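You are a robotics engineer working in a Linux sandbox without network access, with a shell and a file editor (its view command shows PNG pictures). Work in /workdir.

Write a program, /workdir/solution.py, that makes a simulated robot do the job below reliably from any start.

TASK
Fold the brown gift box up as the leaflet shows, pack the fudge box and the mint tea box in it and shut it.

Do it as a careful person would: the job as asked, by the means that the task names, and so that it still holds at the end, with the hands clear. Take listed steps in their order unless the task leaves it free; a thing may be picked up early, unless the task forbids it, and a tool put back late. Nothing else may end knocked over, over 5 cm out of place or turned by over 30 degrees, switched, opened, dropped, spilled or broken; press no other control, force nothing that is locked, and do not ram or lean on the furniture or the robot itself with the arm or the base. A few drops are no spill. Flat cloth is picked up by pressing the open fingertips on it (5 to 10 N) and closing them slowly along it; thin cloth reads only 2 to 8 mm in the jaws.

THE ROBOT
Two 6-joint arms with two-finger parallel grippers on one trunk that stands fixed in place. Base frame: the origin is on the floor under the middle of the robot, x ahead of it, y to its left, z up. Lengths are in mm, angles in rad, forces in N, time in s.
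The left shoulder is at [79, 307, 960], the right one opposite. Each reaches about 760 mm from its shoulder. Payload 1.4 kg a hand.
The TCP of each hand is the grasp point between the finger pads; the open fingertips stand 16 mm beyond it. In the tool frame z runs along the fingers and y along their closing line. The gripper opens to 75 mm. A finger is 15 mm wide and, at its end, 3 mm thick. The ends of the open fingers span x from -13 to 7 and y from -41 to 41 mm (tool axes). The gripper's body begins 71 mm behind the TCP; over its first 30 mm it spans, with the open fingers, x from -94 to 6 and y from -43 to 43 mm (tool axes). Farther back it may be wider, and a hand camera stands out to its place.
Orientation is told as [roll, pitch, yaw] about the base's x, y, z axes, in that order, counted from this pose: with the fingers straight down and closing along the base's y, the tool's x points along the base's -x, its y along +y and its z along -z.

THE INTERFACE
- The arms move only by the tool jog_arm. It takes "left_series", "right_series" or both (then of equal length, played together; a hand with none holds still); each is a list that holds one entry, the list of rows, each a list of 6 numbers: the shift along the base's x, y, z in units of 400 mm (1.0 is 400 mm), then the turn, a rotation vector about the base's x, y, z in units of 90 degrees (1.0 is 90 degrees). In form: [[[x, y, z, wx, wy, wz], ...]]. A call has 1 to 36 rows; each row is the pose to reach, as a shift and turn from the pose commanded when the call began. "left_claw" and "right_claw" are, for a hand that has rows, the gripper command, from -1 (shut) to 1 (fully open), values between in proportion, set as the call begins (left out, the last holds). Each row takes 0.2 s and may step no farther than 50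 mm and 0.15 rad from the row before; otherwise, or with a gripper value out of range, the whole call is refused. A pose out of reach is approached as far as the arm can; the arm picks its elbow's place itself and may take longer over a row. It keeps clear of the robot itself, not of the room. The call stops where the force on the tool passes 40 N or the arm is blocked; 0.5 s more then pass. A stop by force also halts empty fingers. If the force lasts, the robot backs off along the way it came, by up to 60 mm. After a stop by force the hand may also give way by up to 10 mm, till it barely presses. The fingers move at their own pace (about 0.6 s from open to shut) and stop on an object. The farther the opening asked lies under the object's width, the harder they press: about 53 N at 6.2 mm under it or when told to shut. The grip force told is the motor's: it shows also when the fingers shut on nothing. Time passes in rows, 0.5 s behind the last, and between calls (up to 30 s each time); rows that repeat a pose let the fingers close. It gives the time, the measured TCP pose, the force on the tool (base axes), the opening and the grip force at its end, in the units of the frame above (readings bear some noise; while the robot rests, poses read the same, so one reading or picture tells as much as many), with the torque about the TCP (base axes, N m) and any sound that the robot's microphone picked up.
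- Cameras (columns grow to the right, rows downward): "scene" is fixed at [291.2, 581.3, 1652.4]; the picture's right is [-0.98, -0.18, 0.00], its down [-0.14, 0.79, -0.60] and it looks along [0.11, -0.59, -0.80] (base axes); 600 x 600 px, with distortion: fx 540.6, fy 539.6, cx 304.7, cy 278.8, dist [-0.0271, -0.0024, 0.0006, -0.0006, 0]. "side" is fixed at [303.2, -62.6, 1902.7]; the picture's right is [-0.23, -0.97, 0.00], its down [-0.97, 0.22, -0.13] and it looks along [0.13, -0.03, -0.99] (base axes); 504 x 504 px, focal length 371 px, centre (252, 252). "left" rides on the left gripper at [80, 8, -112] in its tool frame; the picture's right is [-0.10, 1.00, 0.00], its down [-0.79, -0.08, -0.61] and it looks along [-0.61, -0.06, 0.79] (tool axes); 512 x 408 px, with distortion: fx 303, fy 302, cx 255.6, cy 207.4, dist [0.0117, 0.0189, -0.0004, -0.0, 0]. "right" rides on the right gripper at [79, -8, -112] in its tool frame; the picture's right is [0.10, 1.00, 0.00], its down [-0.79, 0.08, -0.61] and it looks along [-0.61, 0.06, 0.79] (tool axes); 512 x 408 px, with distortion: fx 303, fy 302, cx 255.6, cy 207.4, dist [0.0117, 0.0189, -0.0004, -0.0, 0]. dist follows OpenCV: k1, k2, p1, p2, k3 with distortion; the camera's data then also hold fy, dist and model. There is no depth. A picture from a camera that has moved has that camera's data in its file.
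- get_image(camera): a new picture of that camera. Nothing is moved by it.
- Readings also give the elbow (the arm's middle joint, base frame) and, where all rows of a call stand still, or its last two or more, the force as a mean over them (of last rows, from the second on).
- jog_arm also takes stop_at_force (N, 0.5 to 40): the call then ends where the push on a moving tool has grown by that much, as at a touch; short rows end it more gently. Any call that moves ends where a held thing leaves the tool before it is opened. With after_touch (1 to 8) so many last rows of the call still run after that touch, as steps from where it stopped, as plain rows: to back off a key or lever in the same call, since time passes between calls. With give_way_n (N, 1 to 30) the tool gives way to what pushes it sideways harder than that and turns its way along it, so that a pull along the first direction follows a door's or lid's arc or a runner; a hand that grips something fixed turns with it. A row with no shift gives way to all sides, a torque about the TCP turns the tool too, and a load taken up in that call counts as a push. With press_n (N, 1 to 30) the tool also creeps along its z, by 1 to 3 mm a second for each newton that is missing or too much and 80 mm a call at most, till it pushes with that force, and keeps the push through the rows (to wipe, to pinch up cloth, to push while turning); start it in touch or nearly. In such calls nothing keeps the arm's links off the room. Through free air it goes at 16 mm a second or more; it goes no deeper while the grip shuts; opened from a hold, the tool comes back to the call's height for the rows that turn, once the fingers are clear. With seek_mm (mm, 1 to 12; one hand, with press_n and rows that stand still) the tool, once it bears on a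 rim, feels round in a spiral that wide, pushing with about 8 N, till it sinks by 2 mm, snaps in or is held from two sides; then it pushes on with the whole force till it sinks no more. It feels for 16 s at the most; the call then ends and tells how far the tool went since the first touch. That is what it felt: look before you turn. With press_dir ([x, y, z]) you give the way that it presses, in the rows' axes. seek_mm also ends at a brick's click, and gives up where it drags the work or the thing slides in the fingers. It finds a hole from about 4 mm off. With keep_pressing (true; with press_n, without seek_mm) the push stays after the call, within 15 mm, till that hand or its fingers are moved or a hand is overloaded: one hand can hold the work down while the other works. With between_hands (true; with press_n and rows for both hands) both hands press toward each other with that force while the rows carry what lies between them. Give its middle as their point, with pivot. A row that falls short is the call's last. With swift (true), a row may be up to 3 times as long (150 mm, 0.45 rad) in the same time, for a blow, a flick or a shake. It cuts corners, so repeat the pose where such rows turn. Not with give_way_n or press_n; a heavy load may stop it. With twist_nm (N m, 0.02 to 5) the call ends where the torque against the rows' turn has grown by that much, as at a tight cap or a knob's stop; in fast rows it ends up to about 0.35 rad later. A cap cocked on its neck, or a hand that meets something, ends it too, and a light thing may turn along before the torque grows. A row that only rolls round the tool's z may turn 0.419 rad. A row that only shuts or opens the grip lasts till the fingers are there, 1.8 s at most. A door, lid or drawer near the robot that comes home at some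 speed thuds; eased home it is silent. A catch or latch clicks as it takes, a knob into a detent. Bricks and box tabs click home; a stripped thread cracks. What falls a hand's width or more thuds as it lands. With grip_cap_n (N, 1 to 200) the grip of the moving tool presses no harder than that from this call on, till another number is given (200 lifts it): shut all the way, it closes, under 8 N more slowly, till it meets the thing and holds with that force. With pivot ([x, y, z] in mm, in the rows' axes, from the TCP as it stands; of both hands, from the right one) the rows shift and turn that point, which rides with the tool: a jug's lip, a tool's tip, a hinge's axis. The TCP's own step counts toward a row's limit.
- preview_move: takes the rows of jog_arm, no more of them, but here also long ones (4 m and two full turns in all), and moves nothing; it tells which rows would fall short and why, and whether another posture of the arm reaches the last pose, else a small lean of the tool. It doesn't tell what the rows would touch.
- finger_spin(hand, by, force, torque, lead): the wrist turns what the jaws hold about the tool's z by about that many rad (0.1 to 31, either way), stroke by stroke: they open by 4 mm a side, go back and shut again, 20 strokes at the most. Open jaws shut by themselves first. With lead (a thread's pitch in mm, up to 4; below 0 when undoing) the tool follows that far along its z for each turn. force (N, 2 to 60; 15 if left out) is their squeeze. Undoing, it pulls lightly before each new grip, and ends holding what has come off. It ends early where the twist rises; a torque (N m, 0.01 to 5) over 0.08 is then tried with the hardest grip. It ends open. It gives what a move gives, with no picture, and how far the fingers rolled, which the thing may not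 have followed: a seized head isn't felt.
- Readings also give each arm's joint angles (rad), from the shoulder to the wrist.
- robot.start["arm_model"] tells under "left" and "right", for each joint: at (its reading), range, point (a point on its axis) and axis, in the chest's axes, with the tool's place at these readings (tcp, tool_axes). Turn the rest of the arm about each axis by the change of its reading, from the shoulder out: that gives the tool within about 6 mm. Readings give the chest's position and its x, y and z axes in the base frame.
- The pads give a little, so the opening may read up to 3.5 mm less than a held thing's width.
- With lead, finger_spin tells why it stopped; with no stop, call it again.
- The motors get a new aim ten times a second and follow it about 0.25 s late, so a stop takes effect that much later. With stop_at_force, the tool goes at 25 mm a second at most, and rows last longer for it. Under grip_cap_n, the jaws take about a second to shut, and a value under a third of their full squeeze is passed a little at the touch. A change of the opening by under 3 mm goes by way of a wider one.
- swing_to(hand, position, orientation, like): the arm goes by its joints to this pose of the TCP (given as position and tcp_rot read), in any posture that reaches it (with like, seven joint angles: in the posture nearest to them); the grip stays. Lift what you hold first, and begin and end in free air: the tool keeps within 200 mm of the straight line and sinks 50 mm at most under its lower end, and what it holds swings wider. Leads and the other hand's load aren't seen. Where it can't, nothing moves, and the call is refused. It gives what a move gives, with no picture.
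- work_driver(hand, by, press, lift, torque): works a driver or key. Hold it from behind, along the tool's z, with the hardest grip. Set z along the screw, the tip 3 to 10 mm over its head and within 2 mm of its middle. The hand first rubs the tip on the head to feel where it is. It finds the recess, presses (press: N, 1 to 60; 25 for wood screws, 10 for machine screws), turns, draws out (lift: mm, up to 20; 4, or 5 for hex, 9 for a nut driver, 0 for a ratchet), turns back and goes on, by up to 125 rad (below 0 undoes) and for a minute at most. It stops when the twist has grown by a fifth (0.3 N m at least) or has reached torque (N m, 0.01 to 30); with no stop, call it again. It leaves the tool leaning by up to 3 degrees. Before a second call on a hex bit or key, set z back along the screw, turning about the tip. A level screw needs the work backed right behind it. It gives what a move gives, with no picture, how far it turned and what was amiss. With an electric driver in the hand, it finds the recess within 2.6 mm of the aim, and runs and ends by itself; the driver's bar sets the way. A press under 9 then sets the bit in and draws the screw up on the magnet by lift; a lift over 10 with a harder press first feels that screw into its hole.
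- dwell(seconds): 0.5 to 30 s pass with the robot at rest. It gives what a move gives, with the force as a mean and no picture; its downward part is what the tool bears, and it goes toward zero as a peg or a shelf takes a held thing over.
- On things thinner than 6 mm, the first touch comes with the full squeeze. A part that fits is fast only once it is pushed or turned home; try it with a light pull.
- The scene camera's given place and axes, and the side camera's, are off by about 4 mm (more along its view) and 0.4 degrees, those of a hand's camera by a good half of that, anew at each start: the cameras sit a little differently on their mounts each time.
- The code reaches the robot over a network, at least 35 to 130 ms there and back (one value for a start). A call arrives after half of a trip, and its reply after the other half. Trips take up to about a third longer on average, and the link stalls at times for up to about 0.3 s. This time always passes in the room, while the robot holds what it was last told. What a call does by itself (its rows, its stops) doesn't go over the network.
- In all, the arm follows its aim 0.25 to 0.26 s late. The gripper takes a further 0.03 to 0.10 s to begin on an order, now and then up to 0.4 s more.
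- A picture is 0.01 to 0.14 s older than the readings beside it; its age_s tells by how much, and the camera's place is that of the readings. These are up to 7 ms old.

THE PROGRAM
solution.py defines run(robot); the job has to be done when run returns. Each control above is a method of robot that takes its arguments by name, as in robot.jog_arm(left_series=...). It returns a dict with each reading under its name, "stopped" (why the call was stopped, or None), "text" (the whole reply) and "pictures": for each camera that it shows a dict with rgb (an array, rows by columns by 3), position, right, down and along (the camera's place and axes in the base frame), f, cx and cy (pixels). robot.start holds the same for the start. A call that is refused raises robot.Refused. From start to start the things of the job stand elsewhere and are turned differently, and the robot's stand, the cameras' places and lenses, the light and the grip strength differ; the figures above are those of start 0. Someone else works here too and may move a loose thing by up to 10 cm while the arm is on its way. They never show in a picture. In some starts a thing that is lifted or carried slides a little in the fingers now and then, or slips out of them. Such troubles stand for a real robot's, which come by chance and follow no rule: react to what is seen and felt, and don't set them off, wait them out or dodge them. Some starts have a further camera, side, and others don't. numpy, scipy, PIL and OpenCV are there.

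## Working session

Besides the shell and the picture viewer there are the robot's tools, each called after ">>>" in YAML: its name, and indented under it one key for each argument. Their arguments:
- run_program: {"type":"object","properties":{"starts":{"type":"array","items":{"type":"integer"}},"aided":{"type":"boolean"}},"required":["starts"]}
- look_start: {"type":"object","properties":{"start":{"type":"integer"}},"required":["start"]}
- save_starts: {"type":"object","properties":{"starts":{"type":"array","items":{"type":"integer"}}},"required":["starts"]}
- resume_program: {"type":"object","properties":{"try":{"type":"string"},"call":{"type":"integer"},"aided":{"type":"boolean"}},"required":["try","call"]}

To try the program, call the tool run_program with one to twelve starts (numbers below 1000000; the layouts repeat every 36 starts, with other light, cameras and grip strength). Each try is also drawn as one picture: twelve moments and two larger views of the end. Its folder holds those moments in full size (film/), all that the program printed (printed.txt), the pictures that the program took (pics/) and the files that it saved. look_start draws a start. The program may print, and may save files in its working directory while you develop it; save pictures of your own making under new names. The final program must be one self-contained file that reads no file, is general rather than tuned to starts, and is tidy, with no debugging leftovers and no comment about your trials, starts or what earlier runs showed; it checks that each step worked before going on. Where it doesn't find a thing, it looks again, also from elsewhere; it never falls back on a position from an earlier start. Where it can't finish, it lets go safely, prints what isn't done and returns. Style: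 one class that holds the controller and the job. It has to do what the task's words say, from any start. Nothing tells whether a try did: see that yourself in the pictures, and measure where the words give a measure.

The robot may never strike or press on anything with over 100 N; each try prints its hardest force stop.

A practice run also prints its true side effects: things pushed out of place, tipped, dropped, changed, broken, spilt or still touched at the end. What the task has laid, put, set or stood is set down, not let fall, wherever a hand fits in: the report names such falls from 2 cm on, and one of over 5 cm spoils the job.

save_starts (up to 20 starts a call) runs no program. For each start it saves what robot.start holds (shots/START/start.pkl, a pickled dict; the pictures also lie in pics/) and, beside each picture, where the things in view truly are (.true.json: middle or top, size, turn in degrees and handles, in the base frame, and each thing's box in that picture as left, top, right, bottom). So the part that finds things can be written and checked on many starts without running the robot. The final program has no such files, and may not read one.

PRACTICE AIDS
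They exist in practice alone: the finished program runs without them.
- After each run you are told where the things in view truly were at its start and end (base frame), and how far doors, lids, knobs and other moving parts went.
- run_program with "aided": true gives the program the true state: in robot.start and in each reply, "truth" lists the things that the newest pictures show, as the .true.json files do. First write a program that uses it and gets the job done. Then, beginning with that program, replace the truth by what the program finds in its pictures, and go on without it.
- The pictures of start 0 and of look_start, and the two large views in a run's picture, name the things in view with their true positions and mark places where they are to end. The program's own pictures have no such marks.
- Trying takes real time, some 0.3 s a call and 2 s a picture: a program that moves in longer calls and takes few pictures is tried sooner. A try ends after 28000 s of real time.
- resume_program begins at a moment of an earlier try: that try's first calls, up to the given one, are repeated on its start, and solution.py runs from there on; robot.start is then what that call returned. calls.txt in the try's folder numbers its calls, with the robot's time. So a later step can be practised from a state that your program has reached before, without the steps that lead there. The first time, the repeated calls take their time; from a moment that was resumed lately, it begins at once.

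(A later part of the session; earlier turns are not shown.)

```bash
cd /workdir && cat src/a_head.py src/b_arm.py
```

```text
"""Folds a flat mailer box, packs two small boxes in it and shuts it.

The box's own frame has its origin on the table under the middle of the box's floor, u toward
the lid, v to the left and z up. Lengths are in mm, forces in N, hinge angles in degrees.
"""
from copy import copy
from types import SimpleNamespace

import cv2
import numpy as np
from scipy.ndimage import map_coordinates
from scipy.spatial.transform import Rotation

HANDS = ('left', 'right')
SIDE = {'left': 1, 'right': -1}
OTHER = {'left': 'right', 'right': 'left'}
TABLE = 740.0
FINGERTIP = 16.0
OPEN = 75.0

# The arms: joints in use, their stiffness (N mm / rad) and the lag that their friction causes.
JOINTS = [0, 1, 3, 4, 5, 6]
STIFFNESS = np.array([80e3, 80e3, 80e3, 10e3, 10e3, 10e3])
FRICTION = np.radians([0.4, 1.25, 0.9, 0.8, 0.6, 0.7])
# Spread of what the readings hide: joint offsets, sag, tool turn (degrees), tool and base shift.
HIDDEN = np.array([1, 1, 1, 2, 2, 2, 0.1, 1.5, 1.5, 2.5, 2.5, 0.5, 0.6, 0.6, 0.6, 2.5, 2.5, 2.5, 10, 10, 5])
# A finger's outline in the tool frame, from the fingertip: x, thickness, z.
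FINGER = np.array([(7, 3, 0), (-8, 3, 0), (-42, 12, -40), (-66, 17, -57), (-94, 22, -66), (-94, 22, -87),
                   (7, 22, -87)], float)
APEX = (5.0, 2.1)  # the corner of a fingertip that its camera sees: x, and y beyond the pad

# Places of the left hand over the table (x, y, height, then out, ahead, yaw as in tool) for the first looks.
SURVEY = [(380, 280, 240, 0, 4, -90), (300, 300, 260, 25, 25, -30), (420, 160, 260, 10, 18, -70)]
CALIBRATION = [(300, 200, 230, 20, 10, 0), (300, 130, 130, 0, 25, 0), (340, 150, 130, 35, 0, 0),
               (330, 170, 150, 45, 20, 20), (390, 250, 120, 55, 10, 0), (370, 130, 150, 10, 10, 50),
               (430, 170, 140, 10, 10, -45), (380, 210, 110, 25, 0, -90), (400, 150, 170, 0, 0, -110),
               (320, 200, 190, 10, 0, -60)]

CELL = 5.0
MAP_X, MAP_Y = np.meshgrid(np.arange(0, 1050, CELL), np.arange(-700, 700, CELL), indexing='ij')


def vec(*values):
    return np.array(values, float)


def unit(v):
    return np.asarray(v, float) / np.linalg.norm(v)


def expm(w):
    return Rotation.from_rotvec(w).as_matrix()


def logm(matrix):
    return Rotation.from_matrix(matrix).as_rotvec()


def turn(axis, degrees):
    return expm(np.eye(3)['xyz'.index(axis)] * np.radians(degrees))


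def cos(degrees):
    return np.cos(np.radians(degrees))


def sin(degrees):
    return np.sin(np.radians(degrees))


def tool(out=0, ahead=0, yaw=0):
    """A left hand's axes: fingers down, turned by yaw, then leaning back and out to its side."""
    return turn('x', -out) @ turn('y', -ahead) @ turn('z', yaw) @ np.diag([-1.0, 1.0, -1.0])


def blank_panels():
    """The blank's panels, parents first: name -> parent, point on the hinge, its axis, outline."""
    def both(half):
        return half + [(u, -v) for u, v in reversed(half)]

    panels = {
        'floor': (None, (0, 0), (1, 0), both([(-64, 103.3), (64, 103.3)])),
        'front wall': ('floor', (-64, 0), (0, 1),
                       both([(-64, 100), (-128.7, 100), (-128.7, 11), (-121, 8), (-117.7, 1)])),
        'back wall': ('floor', (64, 0), (0, -1), both([(64, 100), (129, 100)])),
        'lid': ('back wall', (129, 0), (0, -1), both([(129, 92), (253.3, 92)])),
        'tuck flap': ('lid', (253.3, 0), (0, -1), both([(253.3, 88), (293, 88), (303, 85.3), (310.3, 78), (313, 68)])),
    }
    ear = [(126, 100), (124, 135), (111, 160), (70, 160), (67, 157), (67, 100)]
    for hand, s in SIDE.items():
        for name, parent, hinge, outline in (
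                ('front ear', 'front wall', 99.9, [(-u, v) for u, v in ear]),
                ('back ear', 'back wall', 99.9, ear),
                ('outer wall', 'floor', 103.3, [(-65, 103.3), (-65, 168.3), (65, 168.3), (65, 103.3)]),
                ('wall top', hand + ' outer wall', 168.3, [(-62, 168.3), (-62, 175), (62, 175), (62, 168.3)]),
                ('inner wall', hand + ' wall top', 175,
                 [(-62, 175), (-58, 238), (-46, 238), (-44, 241), (-24, 241), (-22, 238), (22, 238), (24, 241),
                  (44, 241), (46, 238), (58, 238), (62, 175)]),
                ('lid wing', 'lid', 92.1,
                 [(130, 92), (133, 103), (141, 118), (155, 131), (184, 148), (227, 148), (247, 92)])):
            panels[f'{hand} {name}'] = (parent, (0, s * hinge), (s, 0), [(u, s * v) for u, v in outline])
    return panels


PANELS = blank_panels()
LEAFLET = (420, 193, 265)
ITEMS = {'fudge box': (110, 52, 20), 'mint tea box': (100, 55, 20)}


class GiftBoxPacker:
    """Drives the two arms, reads the cameras and does the job step by step."""

    def __init__(self, robot):
        self.robot = robot
        self.reading = robot.start
        self.fixed = {name: np.zeros(6) for name in robot.start['pictures'] if name not in HANDS}
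        self.tones = {}
        self.arms = {}
        for hand in HANDS:
            model, chest = robot.start['arm_model'][hand], np.array(robot.start['chest position'])
            axis = np.array(model['axis'])[JOINTS]
            axes = Rotation.from_matrix(np.array(model['tool_axes']).T).as_matrix()
            self.arms[hand] = SimpleNamespace(
                zero=np.array(model['at'])[JOINTS], limits=np.array(model['range'])[JOINTS],
                point=np.array(model['point'])[JOINTS] + chest, axis=axis / np.linalg.norm(axis, axis=1)[:, None],
                tip=np.array(model['tcp']) + chest + FINGERTIP * axes[:, 2], axes=axes,
                errors=np.zeros(len(HIDDEN)), doubt=np.diag(HIDDEN ** 2.0), camera_shift=np.zeros(3))
            self.forget_command(hand)
        self.box = np.zeros(3)
        self.angles = dict.fromkeys(PANELS, 0.0)
        self.table = None
        self.leaflet = None
        self.items = {}

    # ------------------------------------------------------------------ the arms

    def joints(self, hand):
        return np.array(self.reading[hand + '_joint angles'])[JOINTS]

    def gap(self, hand):
        return self.reading[hand + '_finger_gap']

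    def forget_command(self, hand):
        """At the start and after a stop the robot is commanded to where it stands."""
        arm = self.arms[hand]
        axes = Rotation.from_euler('xyz', self.reading[hand + '_tcp_rot']).as_matrix() @ tool()
        arm.sent = np.array(self.reading[hand + '_position']), axes
        arm.aim, arm.heading, arm.push = self.joints(hand), np.zeros(6), np.zeros(3)

    def chain(self, hand, q):
        """The fingertip, the tool's axes and the joints' axes and points, as the readings have them."""
        arm = self.arms[hand]
        rotation, shift, axis, point = np.eye(3), np.zeros(3), [], []
        for own_axis, own_point, step in zip(arm.axis, arm.point, expm(arm.axis * (q - arm.zero)[:, None])):
            axis.append(rotation @ own_axis)
            point.append(rotation @ own_point + shift)
            shift = shift + rotation @ (own_point - step @ own_point)
            rotation = rotation @ step
        return rotation @ arm.tip + shift, rotation @ arm.axes, np.array(axis), np.array(point)

    def error_model(self, hand, q):
        """Also the Jacobian, and how each hidden error shifts and turns the fingertip."""
        tip, axes, axis, point = self.chain(hand, q)
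        jacobian = np.r_[np.cross(axis, tip - point).T, axis.T]
        load = np.cross(axis, tip + axes @ vec(-44, 0, -126) - point)[:, 2] / 300
        none, degree = np.zeros((3, 3)), np.radians(1)
        effect = np.c_[degree * jacobian, degree * jacobian * load, np.r_[none, degree * axes], np.r_[axes, none],
                       np.r_[np.eye(3), none]]
        return tip, axes, jacobian, effect

    def true_pose(self, hand, q=None):
        tip, axes, jacobian, effect = self.error_model(hand, self.joints(hand) if q is None else q)
        error = effect @ self.arms[hand].errors
        return tip + error[:3], expm(error[3:]) @ axes, jacobian

    def solve(self, hand, tip, axes, q):
        """Joint angles near q that bring the true fingertip to this pose, or None."""
        scale = vec(300, 300, 300, 1, 1, 1)
        for _ in range(60):
            now, now_axes, jacobian = self.true_pose(hand, q)
            miss = np.r_[tip - now, logm(axes @ now_axes.T)] / scale
            if np.abs(miss).max() < 4e-4:
                limits = self.arms[hand].limits
                return q if min((q - limits[:, 0]).min(), (limits[:, 1] - q).min()) > 0.025 else None
            jacobian = jacobian / scale[:, None]
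            step = jacobian.T @ np.linalg.solve(jacobian @ jacobian.T + 1e-4 * np.eye(6), miss)
            q = q + step * min(1, 0.4 / np.abs(step).max())
        return None

    def posture(self, hand, tip, axes):
        """Joint angles for a pose, with the elbow up, whatever the arm's present ones are."""
        arm = self.arms[hand]
        wrist = tip + axes @ vec(-44, 0, -182) - arm.point[0]
        bearing = np.arctan2(wrist[1], wrist[0]) * np.sign(arm.axis[0, 2])
        for roll in (0, -1.3, 1.3):
            q = self.solve(hand, tip, axes, vec(bearing, 0.6, 1.6, 0.6, 1.57, roll))
            if q is not None:
                return q
        return None

    def move(self, ways, step=30.0, gaps=None, rest=0, **options):
        """Takes each hand along its way: poses of (fingertip, axes, push that it exerts there)."""
        ways = {hand: way if isinstance(way, list) else [way] for hand, way in ways.items()}
        last = {hand: self.true_pose(hand, self.arms[hand].aim)[:2] + (self.arms[hand].push,) for hand in ways}
        paths = {hand: [] for hand in ways}
        for i in range(max(map(len, ways.values()))):
            goal = {hand: way[min(i, len(way) - 1)] for hand, way in ways.items()}
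            change = {hand: (goal[hand][0] - tip, logm(goal[hand][1] @ axes.T), goal[hand][2] - push)
                      for hand, (tip, axes, push) in last.items()}
            count = max(int(np.linalg.norm(part) / size + 0.95) for parts in change.values()
                        for part, size in zip(parts, (step, min(0.12, step / 100), 4))) or 1
            for hand, (tip, axes, push) in last.items():
                shift, spin, more = change[hand]
                for share in np.arange(1, count + 1) / count:
                    q = self.solve(hand, tip + share * shift, expm(share * spin) @ axes,
                                   paths[hand][-1][0] if paths[hand] else self.arms[hand].aim)
                    if q is None:
                        raise RuntimeError(f'the {hand} arm cannot reach {(tip + share * shift).round()}')
                    paths[hand].append((q, push + share * more))
            last = goal
        self.play({hand: path + path[-1:] * rest for hand, path in paths.items()}, gaps, **options)

    def swing(self, goals, gaps=None):
        """Takes each hand to its pose through free air, by its joints."""
        ends = {hand: self.posture(hand, *goal[:2]) for hand, goal in goals.items()}
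        for hand, q in ends.items():
            if q is None:
                raise RuntimeError(f'the {hand} arm cannot reach {goals[hand][0].round()}')
        count = int(max(np.abs(q - self.arms[hand].aim).max() for hand, q in ends.items()) / 0.1) + 2
        shares = (1 - np.cos(np.linspace(0, np.pi, count + 1)[1:])) / 2
        self.play({hand: [(self.arms[hand].aim + share * (q - self.arms[hand].aim), np.zeros(3)) for share in shares]
                   for hand, q in ends.items()}, gaps)

    def grip(self, gaps, rows=3):
        self.play({hand: [(self.arms[hand].aim, self.arms[hand].push)] * rows for hand in gaps}, gaps)

    def play(self, paths, gaps=None, **options):
        """Plays joint paths, aiming beyond them by what the joints' friction and the push take away."""
        count = len(next(iter(paths.values())))
        poses = {hand: [self.arms[hand].sent] * (count + 1) for hand in HANDS}
        for hand, path in paths.items():
            arm, anchor = self.arms[hand], self.joints(hand)
            for i, (q, push) in enumerate(path):
                moves = np.abs(q - anchor) > np.radians(0.12)
                arm.heading = np.where(moves, np.sign(q - anchor), arm.heading / 2)
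                anchor = np.where(moves, q, anchor)
                torque = push @ self.true_pose(hand, q)[2][:3]
                tip, axes = self.chain(hand, q + arm.heading * FRICTION + torque / STIFFNESS)[:2]
                poses[hand][i + 1] = tip - FINGERTIP * axes[:, 2], axes
                arm.aim, arm.push = q, push
        rows = {hand: [] for hand in HANDS}
        for i in range(count):
            change = {hand: (way[i + 1][0] - way[i][0], logm(way[i + 1][1] @ way[i][1].T))
                      for hand, way in poses.items()}
            parts = 1 + int(max(max(np.linalg.norm(shift) / 48, np.linalg.norm(spin) / 0.145)
                                for shift, spin in change.values()))
            for hand, (shift, spin) in change.items():
                rows[hand] += [(poses[hand][i][0] + share * shift, expm(share * spin) @ poses[hand][i][1])
                               for share in np.arange(1, parts + 1) / parts]
        for hand, gap in (gaps or {}).items():
            options[hand + '_claw'] = float(np.clip(2 * gap / OPEN - 1, -1, 1))
        for first in range(0, len(rows['left']), 36):
            for hand, arm in self.arms.items():
                batch = rows[hand][first:first + 36]
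                options[hand + '_series'] = [[np.r_[(place - arm.sent[0]) / 400,
                                                    logm(axes @ arm.sent[1].T) / (np.pi / 2)].tolist()
                                              for place, axes in batch]]
                arm.sent = batch[-1]
            self.reading = self.robot.jog_arm(**options)
            if self.reading['stopped'] or 'out of reach' in self.reading['text']:
                for hand in HANDS:
                    self.forget_command(hand)
                raise RuntimeError(f'the arms stopped: {self.reading["stopped"] or "out of reach"}')

    def at(self, hand, tip, axes, push=(0, 0, 0), box=None):
        """A pose that is told in the box's frame for the left hand; the right hand's is its mirror image."""
        x, y, yaw = self.box if box is None else box
        mirror = np.diag([1.0, SIDE[hand], 1.0])
        frame = turn('z', yaw) @ mirror
        return vec(x, y, TABLE) + frame @ tip, frame @ axes @ mirror, frame @ push

    def place_of(self, hand):
        """Where the fingertip is in the box's frame, told as for the left hand."""
        origin, _, _ = self.at(hand, (0, 0, 0), np.eye(3))
        return turn('z', -self.box[2]) @ (self.true_pose(hand)[0] - origin) * vec(1, SIDE[hand], 1)
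```

```bash
cd /workdir && cat src/c_eye.py src/d_prep.py
```

```text
    # ------------------------------------------------------------------ the cameras

    def look(self, name):
        """A new picture with its camera's true place, and what its colours say about each pixel."""
        picture = self.robot.get_image(camera=name)['pictures'][name]
        axes = Rotation.from_matrix(np.c_[picture['right'], picture['down'], picture['along']]).as_matrix()
        view = SimpleNamespace(
            name=name, position=np.array(picture['position']), axes=axes, centre=vec(picture['cx'], picture['cy']),
            focal=vec(picture['f'], picture.get('fy', picture['f'])), lens=picture.get('dist', np.zeros(5)))
        if name in HANDS:
            view.joints = self.joints(name)
            tip, axes = self.chain(name, view.joints)[:2]
            view.tip, view.tool, _ = self.true_pose(name)
            view.position = view.tip + view.tool @ (axes.T @ (view.position - tip) + self.arms[name].camera_shift)
            view.axes = view.tool @ axes.T @ view.axes
        else:
            view.tip = view.position
            view = self.shifted(view, self.fixed[name])
        red, green, blue = np.log(cv2.GaussianBlur(picture['rgb'].astype(np.float32), (0, 0), 0.7) + 4).transpose(2, 0, 1)
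        warm, light, tint = red - blue, (red + green + blue) / 3, green - red
        view.clear = self.clear_of_arms(view, light.shape)
        if name not in self.tones:
            seen = view.clear & self.draw(view, [self.rectangle(300, 750, -450, 450)], light.shape)
            seen &= light > np.percentile(light[seen], 35) if seen.any() else False
            grey = seen & (warm < np.percentile(warm[seen], 15) + 0.15) if seen.any() else view.clear
            self.tones[name] = [np.median(layer[grey]) for layer in (warm, light, tint)]
        warm, view.light, view.tint = (layer - tone for layer, tone in zip((warm, light, tint), self.tones[name]))
        view.warm = warm + 0.55 * np.clip(view.light, -0.9, 0)
        lit = view.clear & (view.light > -1.15)
        view.card = np.clip((view.warm - 0.22) / 0.14, -1, 1) * lit
        return view

    @staticmethod
    def shifted(view, change):
        """The view after its hand, or a fixed camera, has shifted and turned a little."""
        view, spin = copy(view), expm(change[3:])
        view.position = view.tip + change[:3] + spin @ (view.position - view.tip)
        view.axes = spin @ view.axes
        return view

    @staticmethod
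    def project(view, points):
        """Pixels of points, and their depths."""
        seen = (points - view.position) @ view.axes
        depth = seen[..., 2]
        flat = seen[..., :2] / np.maximum(depth, 5)[..., None]
        square = np.minimum((flat ** 2).sum(-1, keepdims=True), 1.5)
        flat = flat * (1 + square * (view.lens[0] + square * view.lens[1]))
        return flat * view.focal + view.centre, depth

    @staticmethod
    def rectangle(x0, x1, y0, y1):
        return np.array([(x0, y0, TABLE), (x1, y0, TABLE), (x1, y1, TABLE), (x0, y1, TABLE)], float)

    def draw(self, view, polygons, shape=None):
        """The pixels that these polygons cover."""
        mask = np.zeros(view.card.shape if shape is None else shape, np.uint8)
        for polygon in polygons:
            if np.linalg.norm(polygon[2] - polygon[0]) > 400:
                polygon = np.linspace(polygon, np.roll(polygon, -1, 0), 20, False, axis=1).reshape(-1, 3)
            pixels, depth = self.project(view, polygon)
            if (depth > 10).sum() > 2:
                cv2.fillPoly(mask, [np.round(pixels[depth > 10] * 8).astype(np.int32)], 1, shift=3)
        return mask > 0

    def clear_of_arms(self, view, shape):
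        """The pixels that the robot's trunk, arms and fingers leave free."""
        mask = np.zeros(shape, np.uint8)

        def cover(solid):
            pixels, depth = self.project(view, solid)
            if (depth > 10).sum() > 2:
                cv2.fillConvexPoly(mask, cv2.convexHull(pixels[depth > 10].astype(np.int32)), 1)

        shoulder = self.arms['left'].point[0]
        cover(np.array([(x, y, shoulder[2] + z) for x in (-100, 25, 152) for y in range(-420, 421, 60) for z in (0, -42)]))
        for hand in HANDS:
            tip, axes, _ = self.true_pose(hand)
            _, _, axis, point = self.chain(hand, self.joints(hand))
            solids = [np.r_[FINGER * (1, 0, 1), FINGER][[0, 1, 2, k, 6, 7, 8, 9, k + 7, 13]] * (1, s, 1)
                      + (0, s * self.gap(hand) / 2, 0) for s in (1, -1) for k in (2, 3, 4, 5)]
            solids.append(np.array([(x, y, z) for x in (-94, 6) for y in (-46, 46) for z in (-85, -115)]))
            for solid in solids:
                cover(tip + solid @ axes.T)
            if hand == view.name:
                continue
            wrist, camera = tip + axes @ vec(-44, 0, -125), tip + axes @ vec(80, 0, -128)
            elbow = point[2] + 55 * unit(np.cross(point[3] - point[2], axis[2]) * np.sign(axis[2] @ np.cross(
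                point[2] - point[1], point[3] - point[2])))
            for start, end, radius in ((point[0], point[1], 60), (point[1], point[2], 48), (point[2], elbow, 52),
                                       (elbow, point[3], 42), (point[3], wrist, 42), (wrist, camera, 12),
                                       (camera, camera, 26), (point[4], point[4] - 35 * axis[4], 48)):
                for pixel, depth in zip(*self.project(view, np.linspace(start, end, 10))):
                    if depth > radius:
                        cv2.circle(mask, tuple(map(int, pixel)), int(view.focal[0] * radius / depth), 1, -1)
        return cv2.dilate(mask, np.ones((11, 11) if view.name in HANDS else (5, 5))) == 0

    def from_above(self, view, layer, height=0.0):
        """A picture's layer as a map of the plane at this height over the table."""
        pixels, depth = self.project(view, np.dstack([MAP_X, MAP_Y, np.full_like(MAP_X, TABLE + height)]))
        pixels = np.where(depth[..., None] > 20, pixels, -9).astype(np.float32)
        return cv2.remap(layer.astype(np.float32), pixels[..., 0], pixels[..., 1], cv2.INTER_LINEAR)

    @staticmethod
    def search(evidence, outlines, margin, yaws):
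        """The x, y and yaw at which a shape, with a margin of something else round it, fits a map best."""
        half = int(max(np.abs(outline).max() for outline in outlines) * 1.1 / CELL) + margin + 2
        best = -np.inf, None
        for yaw in yaws:
            inside = np.zeros((2 * half + 1,) * 2, np.uint8)
            for outline in outlines:
                cells = (outline[:, :2] @ turn('z', yaw)[:2, :2].T)[:, ::-1] / CELL + half
                cv2.fillPoly(inside, [np.round(cells * 8).astype(np.int32)], 1, shift=3)
            around = cv2.dilate(inside, np.ones((2 * margin + 1,) * 2)) - inside
            kernel = (inside / inside.sum() - around / max(around.sum(), 1)).astype(np.float32) / 2
            score = cv2.filter2D(evidence.astype(np.float32), -1, kernel, borderType=cv2.BORDER_CONSTANT)
            cell = np.unravel_index(score.argmax(), score.shape)
            if score[cell] > best[0]:
                best = score[cell], vec(MAP_X[cell], MAP_Y[cell], yaw)
        return best

    @staticmethod
    def climb(score, x, steps, rounds=4):
        """Pattern search for the best score, with steps that halve."""
        best = score(x)
        for steps in (np.diag(steps) / 2 ** k for k in range(rounds)):
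            for _ in range(12):
                before = best
                for step in np.r_[steps, -steps]:
                    value = score(x + step)
                    if value > best:
                        best, x = value, x + step
                if best == before:
                    break
        return x

    def find_edges(self, view, polygons, reach):
        """Points along the polygons' outline, and how far off the edge of card lies from each."""
        corners = np.vstack(polygons)
        offsets = np.cumsum([0] + [len(polygon) for polygon in polygons])
        following = np.concatenate([np.roll(np.arange(a, b), -1) for a, b in zip(offsets, offsets[1:])])
        counts = (np.linalg.norm(corners[following] - corners, axis=1) // 6).astype(int)
        first = np.repeat(np.arange(len(corners)), counts)
        share = np.concatenate([(np.arange(n) + 0.5) / n for n in counts if n])[:, None]
        blend = np.zeros((len(first), len(corners)))
        np.put_along_axis(blend, np.c_[first, following[first]], np.c_[1 - share, share], 1)
        pixels, depth = self.project(view, blend @ corners)
        along = self.project(view, blend @ corners + 0.01 * (corners[following] - corners)[first])[0] - pixels
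        normal = along[:, ::-1] * (1, -1) / (np.linalg.norm(along, axis=1, keepdims=True) + 1e-9)

        def sample(layer, distances, outside=0.0):
            spots = pixels[:, None] + normal[:, None] * np.asarray(distances)[:, None]
            return map_coordinates(layer.astype(np.float32), [spots[..., 1], spots[..., 0]], order=1, cval=outside)

        covered = self.draw(view, polygons)
        normal *= np.sign(sample(covered, [-2.5]) - sample(covered, [2.5]))
        keep = (depth > 40) & (sample(covered, [2.5, 5]).max(1) < 0.1) & (sample(view.clear, [-4, 0, 4]).min(1) > 0.9)
        blend, pixels, normal = blend[keep], pixels[keep], normal[keep]
        distances = np.arange(-reach - 3, reach + 3.1, 0.5)
        card, warm, light, clear = (sample(layer, distances) for layer in (view.card, view.warm, view.light, view.clear))
        inner, outer = slice(4, -8), slice(8, -4)
        score = (np.minimum(warm[:, inner], 0.5) - np.maximum(warm[:, outer], 0)) * 3
        score += np.clip(light[:, inner] - light[:, outer], 0, 0.6) * 1.5
        score *= (card[:, :-12] > 0.2) & (card[:, 12:] < 0.1) & (clear[:, :-12] > 0.9) & (clear[:, 12:] > 0.9)
        distances = distances[6:-6]
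        peak = score.max(1, keepdims=True, initial=0)
        weight = np.clip(score - 0.6 * peak, 0, None) * (np.abs(distances - distances[score.argmax(1)][:, None]) < 2)
        offset = (weight * distances).sum(1) / (weight.sum(1) + 1e-9)
        return blend, normal, (pixels * normal).sum(1) + offset, peak[:, 0] > 0.35

    def match(self, scene, x, spread, reaches, slack=None):
        """Fits x so that each outline in scene(x), a list of (view, polygons), lies on the edges seen.

        Gives x, what the pictures tell about it (inverse covariance) and the share of the outline found.
        """
        count = len(x)
        slack = [1e-3] * len(scene(x)) if slack is None else slack
        prior = np.diag(np.r_[spread, np.repeat(slack, 2)] ** -2.0)
        start, change = x, np.zeros(len(prior))
        for reach in reaches:
            edges = [self.find_edges(view, polygons, reach) for view, polygons in scene(x)]
            found = np.concatenate([edge[3] for edge in edges])

            def misses(x):
                return np.concatenate([(self.project(view, blend @ np.vstack(polygons))[0] * normal).sum(1) - target
                                       for (view, polygons), (blend, normal, target, _) in zip(scene(x), edges)])

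            miss = misses(x)
            slope = np.zeros((len(miss), len(prior)))
            slope[:, :count] = np.array([(misses(x + step) - miss) / step.sum() for step in np.diag(spread) / 100]).T
            rows = np.cumsum([0] + [len(edge[3]) for edge in edges])
            for i, edge in enumerate(edges):
                slope[rows[i]:rows[i + 1], count + 2 * i:count + 2 * i + 2] = edge[1]
            miss = miss - slope[:, :count] @ change[:count]
            for i in range(6):
                weight = 0.3 * found / (1 + ((miss + slope @ change) / max(reach / (2 + i), 0.7)) ** 2)
                told = slope.T @ (slope * weight[:, None])
                change = -np.linalg.solve(told + prior, slope.T @ (weight * miss))
            x = start + change[:count]
        hits = found & (np.abs(miss + slope @ change) < 1.5)
        return x, told[:count, :count], hits.sum() / (len(hits) + 15)

    # ------------------------------------------------------------------ the things on the table

    def panels(self, box=None, angles=None, level=1.5):
        """The outlines of the box's panels in the base frame; level is the depth within the card."""
        x, y, yaw = self.box if box is None else box
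        angles = {**self.angles, **(angles or {})}
        frames, outlines = {None: (turn('z', yaw), vec(x, y, TABLE + 1.5))}, []
        for name, (parent, point, axis, outline) in PANELS.items():
            rotation, shift = frames[parent]
            fold, point = expm(vec(*axis, 0) * np.radians(angles[name])), vec(*point, 0)
            frames[name] = rotation, shift = rotation @ fold, shift + rotation @ (point - fold @ point)
            outlines.append(np.c_[outline, np.full(len(outline), level - 1.5)] @ rotation.T + shift)
        return outlines

    def find_blank(self, views):
        """Finds the flat blank and gives how sure that is."""
        weights = [0.4 if view.name in HANDS else 1.0 for view in views]
        maps = [weight * self.from_above(view, view.card * (view.warm < 0.66)) for weight, view in zip(weights, views)]
        evidence = sum(maps) / np.maximum(sum(np.abs(layer) for layer in maps), 0.4)
        flat = [np.array(panel[3], float) for panel in PANELS.values()]
        score, box = self.search(evidence, flat, 4, np.arange(-180, 180, 5))
        self.box, _, _ = self.match(lambda box: [(view, self.panels(box, level=3)) for view in views], box,
                                    vec(20, 20, 5), (8, 5, 3, 3), [30 if view.name in HANDS else 3 for view in views])
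        return score

    def align_fixed(self, views):
        """Sets each fixed camera so that it sees the flat blank where it is taken to be."""
        flat = self.panels(level=3)
        for view in views:
            change, _, support = self.match(lambda x: [(self.shifted(view, x), flat)], np.zeros(6),
                                            vec(5, 5, 5, 0.008, 0.008, 0.008), (8, 5, 3, 3))
            if support > 0.3:
                self.fixed[view.name] = self.fixed[view.name] + change

    def learn_errors(self, view, sightings):
        """Learns from a hand's picture of the flat blank how its readings are off. Gives whether it fitted."""
        arm, flat = self.arms[view.name], self.panels(level=3)
        _, _, jacobian, effect = self.error_model(view.name, view.joints)
        play = jacobian @ jacobian.T * np.radians(0.2) ** 2 + np.diag(vec(0.5, 0.5, 0.5, 0.002, 0.002, 0.002) ** 2)
        doubt = effect @ arm.doubt @ effect.T + play
        spread, change = np.sqrt(np.diag(doubt)), np.zeros(6)
        if spread[3:].max() > 0.015:
            def overlap(x):
                inside = self.draw(self.shifted(view, x), flat)
                return 2 * view.card[inside].sum() - view.card[cv2.dilate(np.uint8(inside), np.ones((21, 21))) > 0].sum()

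            change = self.climb(overlap, change, spread, 3)
        change, told, support = self.match(lambda x: [(self.shifted(view, x), flat)], change, 2 * spread, (14, 8, 5, 3, 3))
        if support < 0.6:
            return False
        sightings.append((effect, effect @ arm.errors + change, np.linalg.solve(np.eye(6) + told @ play, told)))
        trust = np.ones(len(sightings))
        for _ in range(8):
            arm.doubt = np.linalg.inv(np.diag(HIDDEN ** -2.0) + sum(
                share * effect.T @ weight @ effect for share, (effect, _, weight) in zip(trust, sightings)))
            arm.errors = arm.doubt @ sum(
                share * effect.T @ weight @ seen for share, (effect, seen, weight) in zip(trust, sightings))
            trust = [1 / (1 + (seen - effect @ arm.errors) @ weight @ (seen - effect @ arm.errors) / 15)
                     for effect, seen, weight in sightings]
        return trust[-1] > 0.3

    def learn_fingertips(self, hand, views):
        """Finds where the camera sits against the open fingertips, from their corners in its pictures."""
        view, arm = views[-1], self.arms[hand]
        light = np.percentile([other.light for other in views], 70, axis=0).astype(np.float32)
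        corners = np.array([(APEX[0], s * (self.gap(hand) / 2 + APEX[1]), 0) for s in (1, -1)]) @ view.tool.T + view.tip
        seen = []
        for x, y in self.project(view, corners)[0].astype(int):
            window = cv2.resize(np.exp(light[y - 22:y + 22, x - 22:x + 22]), None, fx=4, fy=4, interpolation=cv2.INTER_CUBIC)
            dark = window < (np.median(window[:30]) + np.percentile(window[-30:], 10)) / 2
            labels = cv2.connectedComponents(np.uint8(dark))[1]
            rows, columns = np.nonzero(labels == np.bincount(labels[-1], labels[-1] > 0).argmax())
            top = rows < rows.min() + 8
            seen.append(vec(columns[top].mean(), rows[top].mean()) / 4 + (x - 22.375, y - 22.375))

        def miss(shift):
            return (self.project(view, corners - view.tool @ shift)[0] - seen).ravel()

        slope = np.array([miss(step) - miss(np.zeros(3)) for step in np.eye(3)]).T
        shift = -np.linalg.solve(slope.T @ slope + 0.1 * np.eye(3), slope.T @ miss(np.zeros(3)))
        if np.abs(shift).max() < 7 and np.abs(miss(shift)).max() < 2.5:
            arm.camera_shift = arm.camera_shift + shift
            arm.errors[15:18] -= shift

    def map_room(self, views):
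        """Finds the table's edges, and the left front corner and the turn of the leaflet that stands on it."""
        seen = [self.from_above(view, view.clear) > 0.99 for view in views]
        grey = sum(self.from_above(view, (view.card < -0.3) * 2.0 - 1) * mask for view, mask in zip(views, seen))
        grey = np.clip(grey / np.maximum(sum(seen), 1), -0.6, 0.6) - 0.05
        grey[self.footprint(self.panels(), 10)] = 0.5

        def best_run(profile):
            total = np.r_[0, np.cumsum(profile)]
            return np.unravel_index(np.triu(total[None] - total[:, None]).argmax(), (len(total),) * 2)

        front, back = best_run(grey[:, np.abs(MAP_Y[0]) < 350].sum(1))
        right, left = best_run(grey[front:front + int(350 / CELL)].sum(0))
        self.table = MAP_X[front, 0], MAP_X[back - 1, 0], MAP_Y[0, right], MAP_Y[0, left - 1]

        rises, counts = np.zeros_like(MAP_X), np.zeros_like(MAP_X)
        for view in views:
            paper = self.from_above(view, view.light + 0.5 * view.warm)
            usable = self.from_above(view, view.clear & (view.card < 0.7)) > 0.99
            usable = usable[:-3] & usable[3:]
            rises[1:-2] += (np.clip(paper[3:] - paper[:-3], 0, 0.35) - 0.12) * usable
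            counts[1:-2] += usable
        rises = np.where(MAP_X > self.table[0] + 250, rises / (counts + 0.5), -0.1)
        rises[self.footprint(self.panels(), 0)] = -0.1
        strip = np.array([(-4, LEAFLET[0] / 2), (4, LEAFLET[0] / 2), (4, -LEAFLET[0] / 2), (-4, -LEAFLET[0] / 2)])
        _, (x, y, yaw) = self.search(rises, [strip], 0, np.arange(-35, 35, 1.5))
        self.leaflet = vec(x - sin(yaw) * LEAFLET[0] / 2, y + cos(yaw) * LEAFLET[0] / 2, yaw)

    @staticmethod
    def footprint(polygons, margin):
        """The map's cells under these polygons or within the margin of them."""
        mask = np.zeros(MAP_X.shape, np.uint8)
        for polygon in polygons:
            cells = (polygon[:, 1::-1] - (MAP_Y[0, 0], MAP_X[0, 0])) / CELL
            cv2.fillPoly(mask, [np.round(cells * 8).astype(np.int32)], 1, shift=3)
        return cv2.distanceTransform(1 - mask, cv2.DIST_L2, 3) * CELL <= margin

    def leaflet_faces(self):
        """The leaflet's foot and its leaning board."""
        width, depth, height = LEAFLET
        foot = np.array([(0, 0, 0), (depth, 0, 0), (depth, -width, 0), (0, -width, 0)])
        board = np.array([(0, 0, 0), (0.45 * height, 0, height), (0.45 * height, -width, height), (0, -width, 0)])
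        return [face @ turn('z', self.leaflet[2]).T + (*self.leaflet[:2], TABLE) for face in (foot, board)]

    def look_at_table(self, names=None):
        """Pictures in which only what has the bare table behind it counts."""
        views = [self.look(name) for name in names or (*HANDS, *self.fixed)]
        for view in views:
            size = np.ones((13, 13) if view.name in HANDS else (5, 5))
            bare = self.draw(view, [self.rectangle(*self.table)]) & ~self.draw(view, self.leaflet_faces())
            view.clear &= cv2.erode(np.uint8(bare), size) > 0
            view.card = view.card * view.clear * (view.tint > -0.45)
        return views

    def measure(self, *hinges, views=None):
        """Measures where the box stands and the angles of these hinges. Gives the share of its outline found."""
        views = views or self.look_at_table()

        def outlines(x):
            return self.panels(x[:3], dict(zip(hinges, x[3:])))

        def overlap(x):
            polygons = outlines(x)
            return sum(view.card[self.draw(view, polygons)].sum() / (3 if view.name in HANDS else 1) for view in views)

        x = np.r_[self.box, [self.angles[name] for name in hinges]]
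        x = self.climb(overlap, x, np.r_[16, 16, 4, [16] * len(hinges)], 3)
        x, _, support = self.match(lambda x: [(view, polygons) for polygons in [outlines(x)] for view in views], x,
                                   np.r_[5, 5, 2, [6] * len(hinges)], (5, 3, 3),
                                   [2.0 if view.name in HANDS else 0.4 for view in views])
        self.box = x[:3]
        self.angles.update(zip(hinges, x[3:]))
        return support

    # ------------------------------------------------------------------ getting ready

    def hover(self, place, y=0.0):
        """Both hands, open, to this place of the left hand and to its mirror image."""
        self.swing({hand: self.at(hand, place[:3], tool(*place[3:]), box=(0, y, 0)) for hand in HANDS},
                   dict.fromkeys(HANDS, OPEN))

    def calibrate(self):
        """Finds the flat blank and learns from it where the cameras and the fingertips truly are."""
        for place in SURVEY:
            self.hover(place)
            views = [self.look(name) for name in (*HANDS, *self.fixed)]
            if self.find_blank(views) < 0.55:
                continue
            self.align_fixed(views[2:])
            good, sightings = {hand: [] for hand in HANDS}, {hand: [] for hand in HANDS}
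            for spot in CALIBRATION:
                self.hover(spot, 0.6 * self.box[1])
                for view in map(self.look, HANDS):
                    if self.learn_errors(view, sightings[view.name]):
                        good[view.name].append(view)
            for hand in HANDS:
                self.learn_fingertips(hand, good[hand])
            self.hover(place)
            views = [self.look(name) for name in (*HANDS, *self.fixed)]
            self.map_room(views + good['left'][2:] + good['right'][2:])
            return
```

```bash
cd /workdir && cat tools/build.py tools/devtail.py tools/dev.py exp/c1.py exp/e5.py
```

```text
"""build.py EXPERIMENT [RUN_DIR_PREFIX MARK] -> solution.py (dev)"""
import sys,glob,pickle,zlib,base64
src=''.join(open(f).read() for f in sorted(glob.glob('/workdir/src/[a-y]_*.py')))
res=None
if len(sys.argv)>2:
    d=sorted(glob.glob(f'/workdir/runs/{sys.argv[2]}*'))[0]
    m=pickle.load(open(d+'/log.pkl','rb'))['marks'][sys.argv[3]]
    res=base64.b64encode(zlib.compress(pickle.dumps(m))).decode(); print('resume',d.split('/')[-1],'call',m[0])
out=src+open('/workdir/tools/devtail.py').read()+f'\nRESUME = {res!r}\n'+open(f'/workdir/exp/{sys.argv[1]}.py').read()
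compile(out,'s','exec'); open('/workdir/solution.py','w').write(out)

# ======== development harness
import pickle, base64, traceback, zlib
np.set_printoptions(suppress=True, precision=1, linewidth=200)
class Tap:
    def __init__(s, robot, n=0):
        s.r = robot; s.start = robot.start; s.n = n; s.log = []; s.truth = {}; s.note(robot.start); s.job = None
    def note(s, rep):
        for t in rep.get('truth') or []: s.truth[t['name'].replace('brown gift box ', '')] = t
    def __getattr__(s, name):
        def call(**kw):
            rep = getattr(s.r, name)(**kw); s.n += 1; s.note(rep)
            slim = dict(rep); slim['pictures'] = {k: {a: b for a, b in p.items() if a != 'rgb'} for k, p in (rep.get('pictures') or {}).items()}
            s.log.append((s.n, name, kw, slim, s.job.state() if name == 'get_image' else None))
            if name != 'get_image':
                extra = [l for l in rep['text'].split('\n') if l.strip() and not any(k in l for k in ('time_s', '_position', 'tcp_rot', 'ft_force', '_moment', 'finger_gap', 'gripper_force', 'joint angles', '_elbow', 'joints allow', 'chest ', 'stops so far', 'mean', 'head pan'))]
                if extra: print(f'   #{s.n} NOTE', str(extra)[:300])
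            return rep
        return call
def short(n): return ''.join(w[0].upper() if w in HANDS else w[:2] for w in n.split())
class Dev(GiftBoxPacker):
    marks = {}
    def state(s): return pickle.dumps({k: v for k, v in s.__dict__.items() if k not in ('robot', 'reading', 'views')} | {'reading': {k: v for k, v in s.reading.items() if k not in ('pictures', 'truth', 'arm_model')}})
    def mark(s, name):
        s.marks[name] = (s.robot.n, s.state(), dict(s.robot.truth)); print(f'== {name} call {s.robot.n} t={s.reading["time_s"]:.0f}', s.true())
    def true(s):
        T = s.robot.truth; b = T.get('brown gift box')
        return ' '.join(f"{short(n)}={t['now']:.0f}" for n, t in sorted(T.items()) if 'now' in t and abs(t['now']) > 1.5) + (f" box{[int(x) for x in b['centre']]}{b['yaw'] + 90:.0f}/{b['tilt']}" if b else '')
    def say(s, tag='', hands=HANDS):
        out = []
        for h in hands:
            tip, R, _ = s.true_pose(h); t2, R2, _ = s.true_pose(h, s.arms[h].aim); m = turn('z', -s.box[2]) * vec(1, SIDE[h], 1)[:, None]
            out.append(f"{h[0].upper()}{s.place_of(h).round().astype(int)} e{(m @ (tip - t2)).round().astype(int)} a{np.degrees(np.linalg.norm(logm(R @ R2.T))):.0f} F{(m @ s.reading[h + '_ft_force']).round().astype(int)} g{s.gap(h):.1f}")
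        print(f'#{s.robot.n}', tag, ' '.join(out), '|', s.true())
    def snap(s, *names):
        for n in names: s.robot.get_image(camera=n) if n in HANDS or n in s.fixed else None
def run(robot):
    if RESUME:
        n, st, T = pickle.loads(zlib.decompress(base64.b64decode(RESUME)))
        g = Dev.__new__(Dev); g.__dict__.update(pickle.loads(st)); g.robot = Tap(robot, n); g.robot.truth = T | g.robot.truth
    else:
        g = Dev(Tap(robot))
    g.robot.job = g
    try: experiment(g)
    except Exception: print(traceback.format_exc()[-700:]); g.say('died')
    finally:
        pickle.dump(dict(log=g.robot.log, marks=g.marks, end=g.state()), open('log.pkl', 'wb'))
"""offline helpers: load the class from src, fake robots"""
import sys,glob,pickle,types,numpy as np,cv2
sys.path.insert(0,'/workdir/tools')
from common import truth,boxpose,start
np.set_printoptions(suppress=True,precision=1,linewidth=200)
def source(): return ''.join(open(f).read() for f in sorted(glob.glob('/workdir/src/[a-y]_*.py')))
S=types.ModuleType('sol'); exec(compile(source(),'sol','exec'),S.__dict__)
class Still:
    def __init__(s,st): s.start=st
    def get_image(s,camera): return {'pictures':{camera:s.start['pictures'][camera]}}
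def sheet(ims,cols,w=None,path='/workdir/v/a.png'):
    w=w or ims[0].shape[1]; h=int(w*ims[0].shape[0]/ims[0].shape[1])
    ims=[cv2.resize(i if i.ndim==3 else cv2.cvtColor(i,cv2.COLOR_GRAY2BGR),(w,h),interpolation=cv2.INTER_AREA) for i in ims]
    while len(ims)%cols: ims.append(ims[0]*0)
    cv2.imwrite(path,np.vstack([np.hstack(ims[i:i+cols]) for i in range(0,len(ims),cols)]))
def cardim(v,rgb):
    im=rgb[...,::-1].astype(float)*.6; im[...,2]+=np.clip(v.card,0,1)*90; im[...,0]+=np.clip(-v.card,0,1)*90; im[~v.clear]+=(0,60,0)
    return im.clip(0,255).astype(np.uint8)
class Dry:
    """a robot that goes exactly where the program aims"""
    def __init__(s,st): s.start=st; s.job=None; s.rows=0
    def jog_arm(s,**kw):
        g=s.job; r=dict(g.reading); r['stopped']=None; r['text']=''; s.rows+=len(kw['left_series'][0])+2.5
        for h in S.HANDS:
            q=np.zeros(7); q[S.JOINTS]=g.arms[h].aim; r[h+'_joint angles']=q
            if h+'_claw' in kw: r[h+'_finger_gap']=(kw[h+'_claw']+1)*37.5
        return r
def dry(s=0):
    r=Dry(start(s)); g=S.GiftBoxPacker(r); r.job=g; return g
def rundir(p): return sorted(glob.glob(f'/workdir/runs/{p}*'))[0]
def loadlog(p):
    d=rundir(p); L=pickle.load(open(d+'/log.pkl','rb'))
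    fs=sorted((f for f in glob.glob(d+'/pics/*.png') if '/000_' not in f),key=lambda f:int(f.split('/')[-1].split('_')[0]))
    ent=[e for e in L['log'] if e[1]=='get_image']; fs=fs[len(fs)-len(ent):]
    for e,f in zip(ent,fs):
        assert e[2]['camera'] in f.split('/')[-1]; e[3]['file']=f
    return L
def withrgb(e):
    rep=dict(e[3]); n=e[2]['camera']; rep['pictures']={n:dict(rep['pictures'][n],rgb=cv2.imread(rep['file'])[...,::-1].copy())}; return rep
class Replay:
    def __init__(s,p):
        s.L=loadlog(p); s.i=0; s.start=start(int(rundir(p).split('start')[-1].split('_')[0])); s.rgb={}
    def __getattr__(s,name):
        def call(**kw):
            e=s.L['log'][s.i]; s.i+=1; assert e[1]==name,(e[1],name)
            if name!='get_image': return e[3]
            rep=withrgb(e); s.rgb[kw['camera']]=rep['pictures'][kw['camera']]['rgb']; return rep
        return call
def revive(state,rep=None):
    g=S.GiftBoxPacker.__new__(S.GiftBoxPacker); g.__dict__.update(pickle.loads(state))
    if rep: g.robot=types.SimpleNamespace(get_image=lambda camera:rep)
    return g
def viewof(e):
    rep=withrgb(e); g=revive(e[4],rep); v=g.look(e[2]['camera']); v.rgb=rep['pictures'][v.name]['rgb']; v.n=e[0]; return g,v
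def overlay(g,v,polys,im=None,col=(255,255,0)):
    im=v.rgb[...,::-1].copy() if im is None else im
    for P in polys:
        q,d=g.project(v,P)
        if d.min()>10: cv2.polylines(im,[np.round(q*8).astype(np.int32)],True,col,1,cv2.LINE_AA,3)
    return im
def experiment(g):
    inner = g.learn_errors
    def learn(view):
        e0 = g.true_pose(view.name); ok = inner(view); e1 = g.true_pose(view.name)
        res[view.name].append(f'{np.linalg.norm(e1[0] - e0[0]):.1f}' if ok else 'X'); return ok
    res = {h: [] for h in HANDS}
    Dev.learn_errors = lambda s, v: learn(v)
    g.calibrate()
    for h in HANDS: print(h, ' '.join(res[h]), g.arms[h].camera_shift)
    g.mark('cal')
def run(robot):
    r = Rb(robot, CAL0); r.box(); r.bc = A(411.8, -99.5, 740)
    Rr = Rx(25) @ DOWN
    r.go(right=r.B((-92, -40, 120), Rr), claw={'right': -1}, quiet=True)
    for z, f in ((20, 0), (6, 0), (2, 0), (2, 20)):
        r.go(right=r.B((-92, -40, z), Rr, F=(0, 0, -f)), step=20, quiet=f == 0)
    off = (0, 37.5, 16); r.off['left'] = A(*off)
    P = lambda v, z, t=3, F=(0, 0, 0): r.B((-95, v, z), Rx(-t) @ DOWN, off, F)
    arc = lambda a, rho=44: P(100 + rho * np.cos(np.radians(a)), 3 + rho * np.sin(np.radians(a)), max(30 - a / 4, 0))
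    r.go(left=P(166, 60), claw={'left': 1}, quiet=True)
    for z in (12, 4, 2):
        r.go(left=P(165, z), step=10, quiet=z > 2)
    r.go(left=P(160, 2, F=(0, -7, 0)), step=4)
    r.go(left=[P(100 + 60 * np.cos(np.radians(a)), 2 + 60 * np.sin(np.radians(a)), F=(0, -7 * np.cos(np.radians(a)), -7 * np.sin(np.radians(a)) + 1.5)) for a in (5, 10, 15, 20, 25, 30)], step=6)
    r.go(left=P(165, 32))
    r.go(left=[P(172, 20, 30), P(170, 7, 30), P(150, 7, 30)], step=8)
    r.pic('left')
    a0 = 20
    for a in (45, 70, 90, 110, 130, 150, 165):
        r.go(left=[arc(x) for x in np.arange(a0, a + 1, 5)], step=8)
        a0 = a - 60 if a > 80 else a - 35
        r.go(left=[arc(x) for x in np.arange(a, a0 - 1, -10)], step=8)
        if a in (90, 150): r.pic('left')
    r.go(left=[arc(x) for x in np.arange(a0, 40, -10)], step=8)
    for k in range(3):
        rep = robot.dwell(seconds=5); print(r.hs(rep))
    r.pic('left')
    r.save()
```

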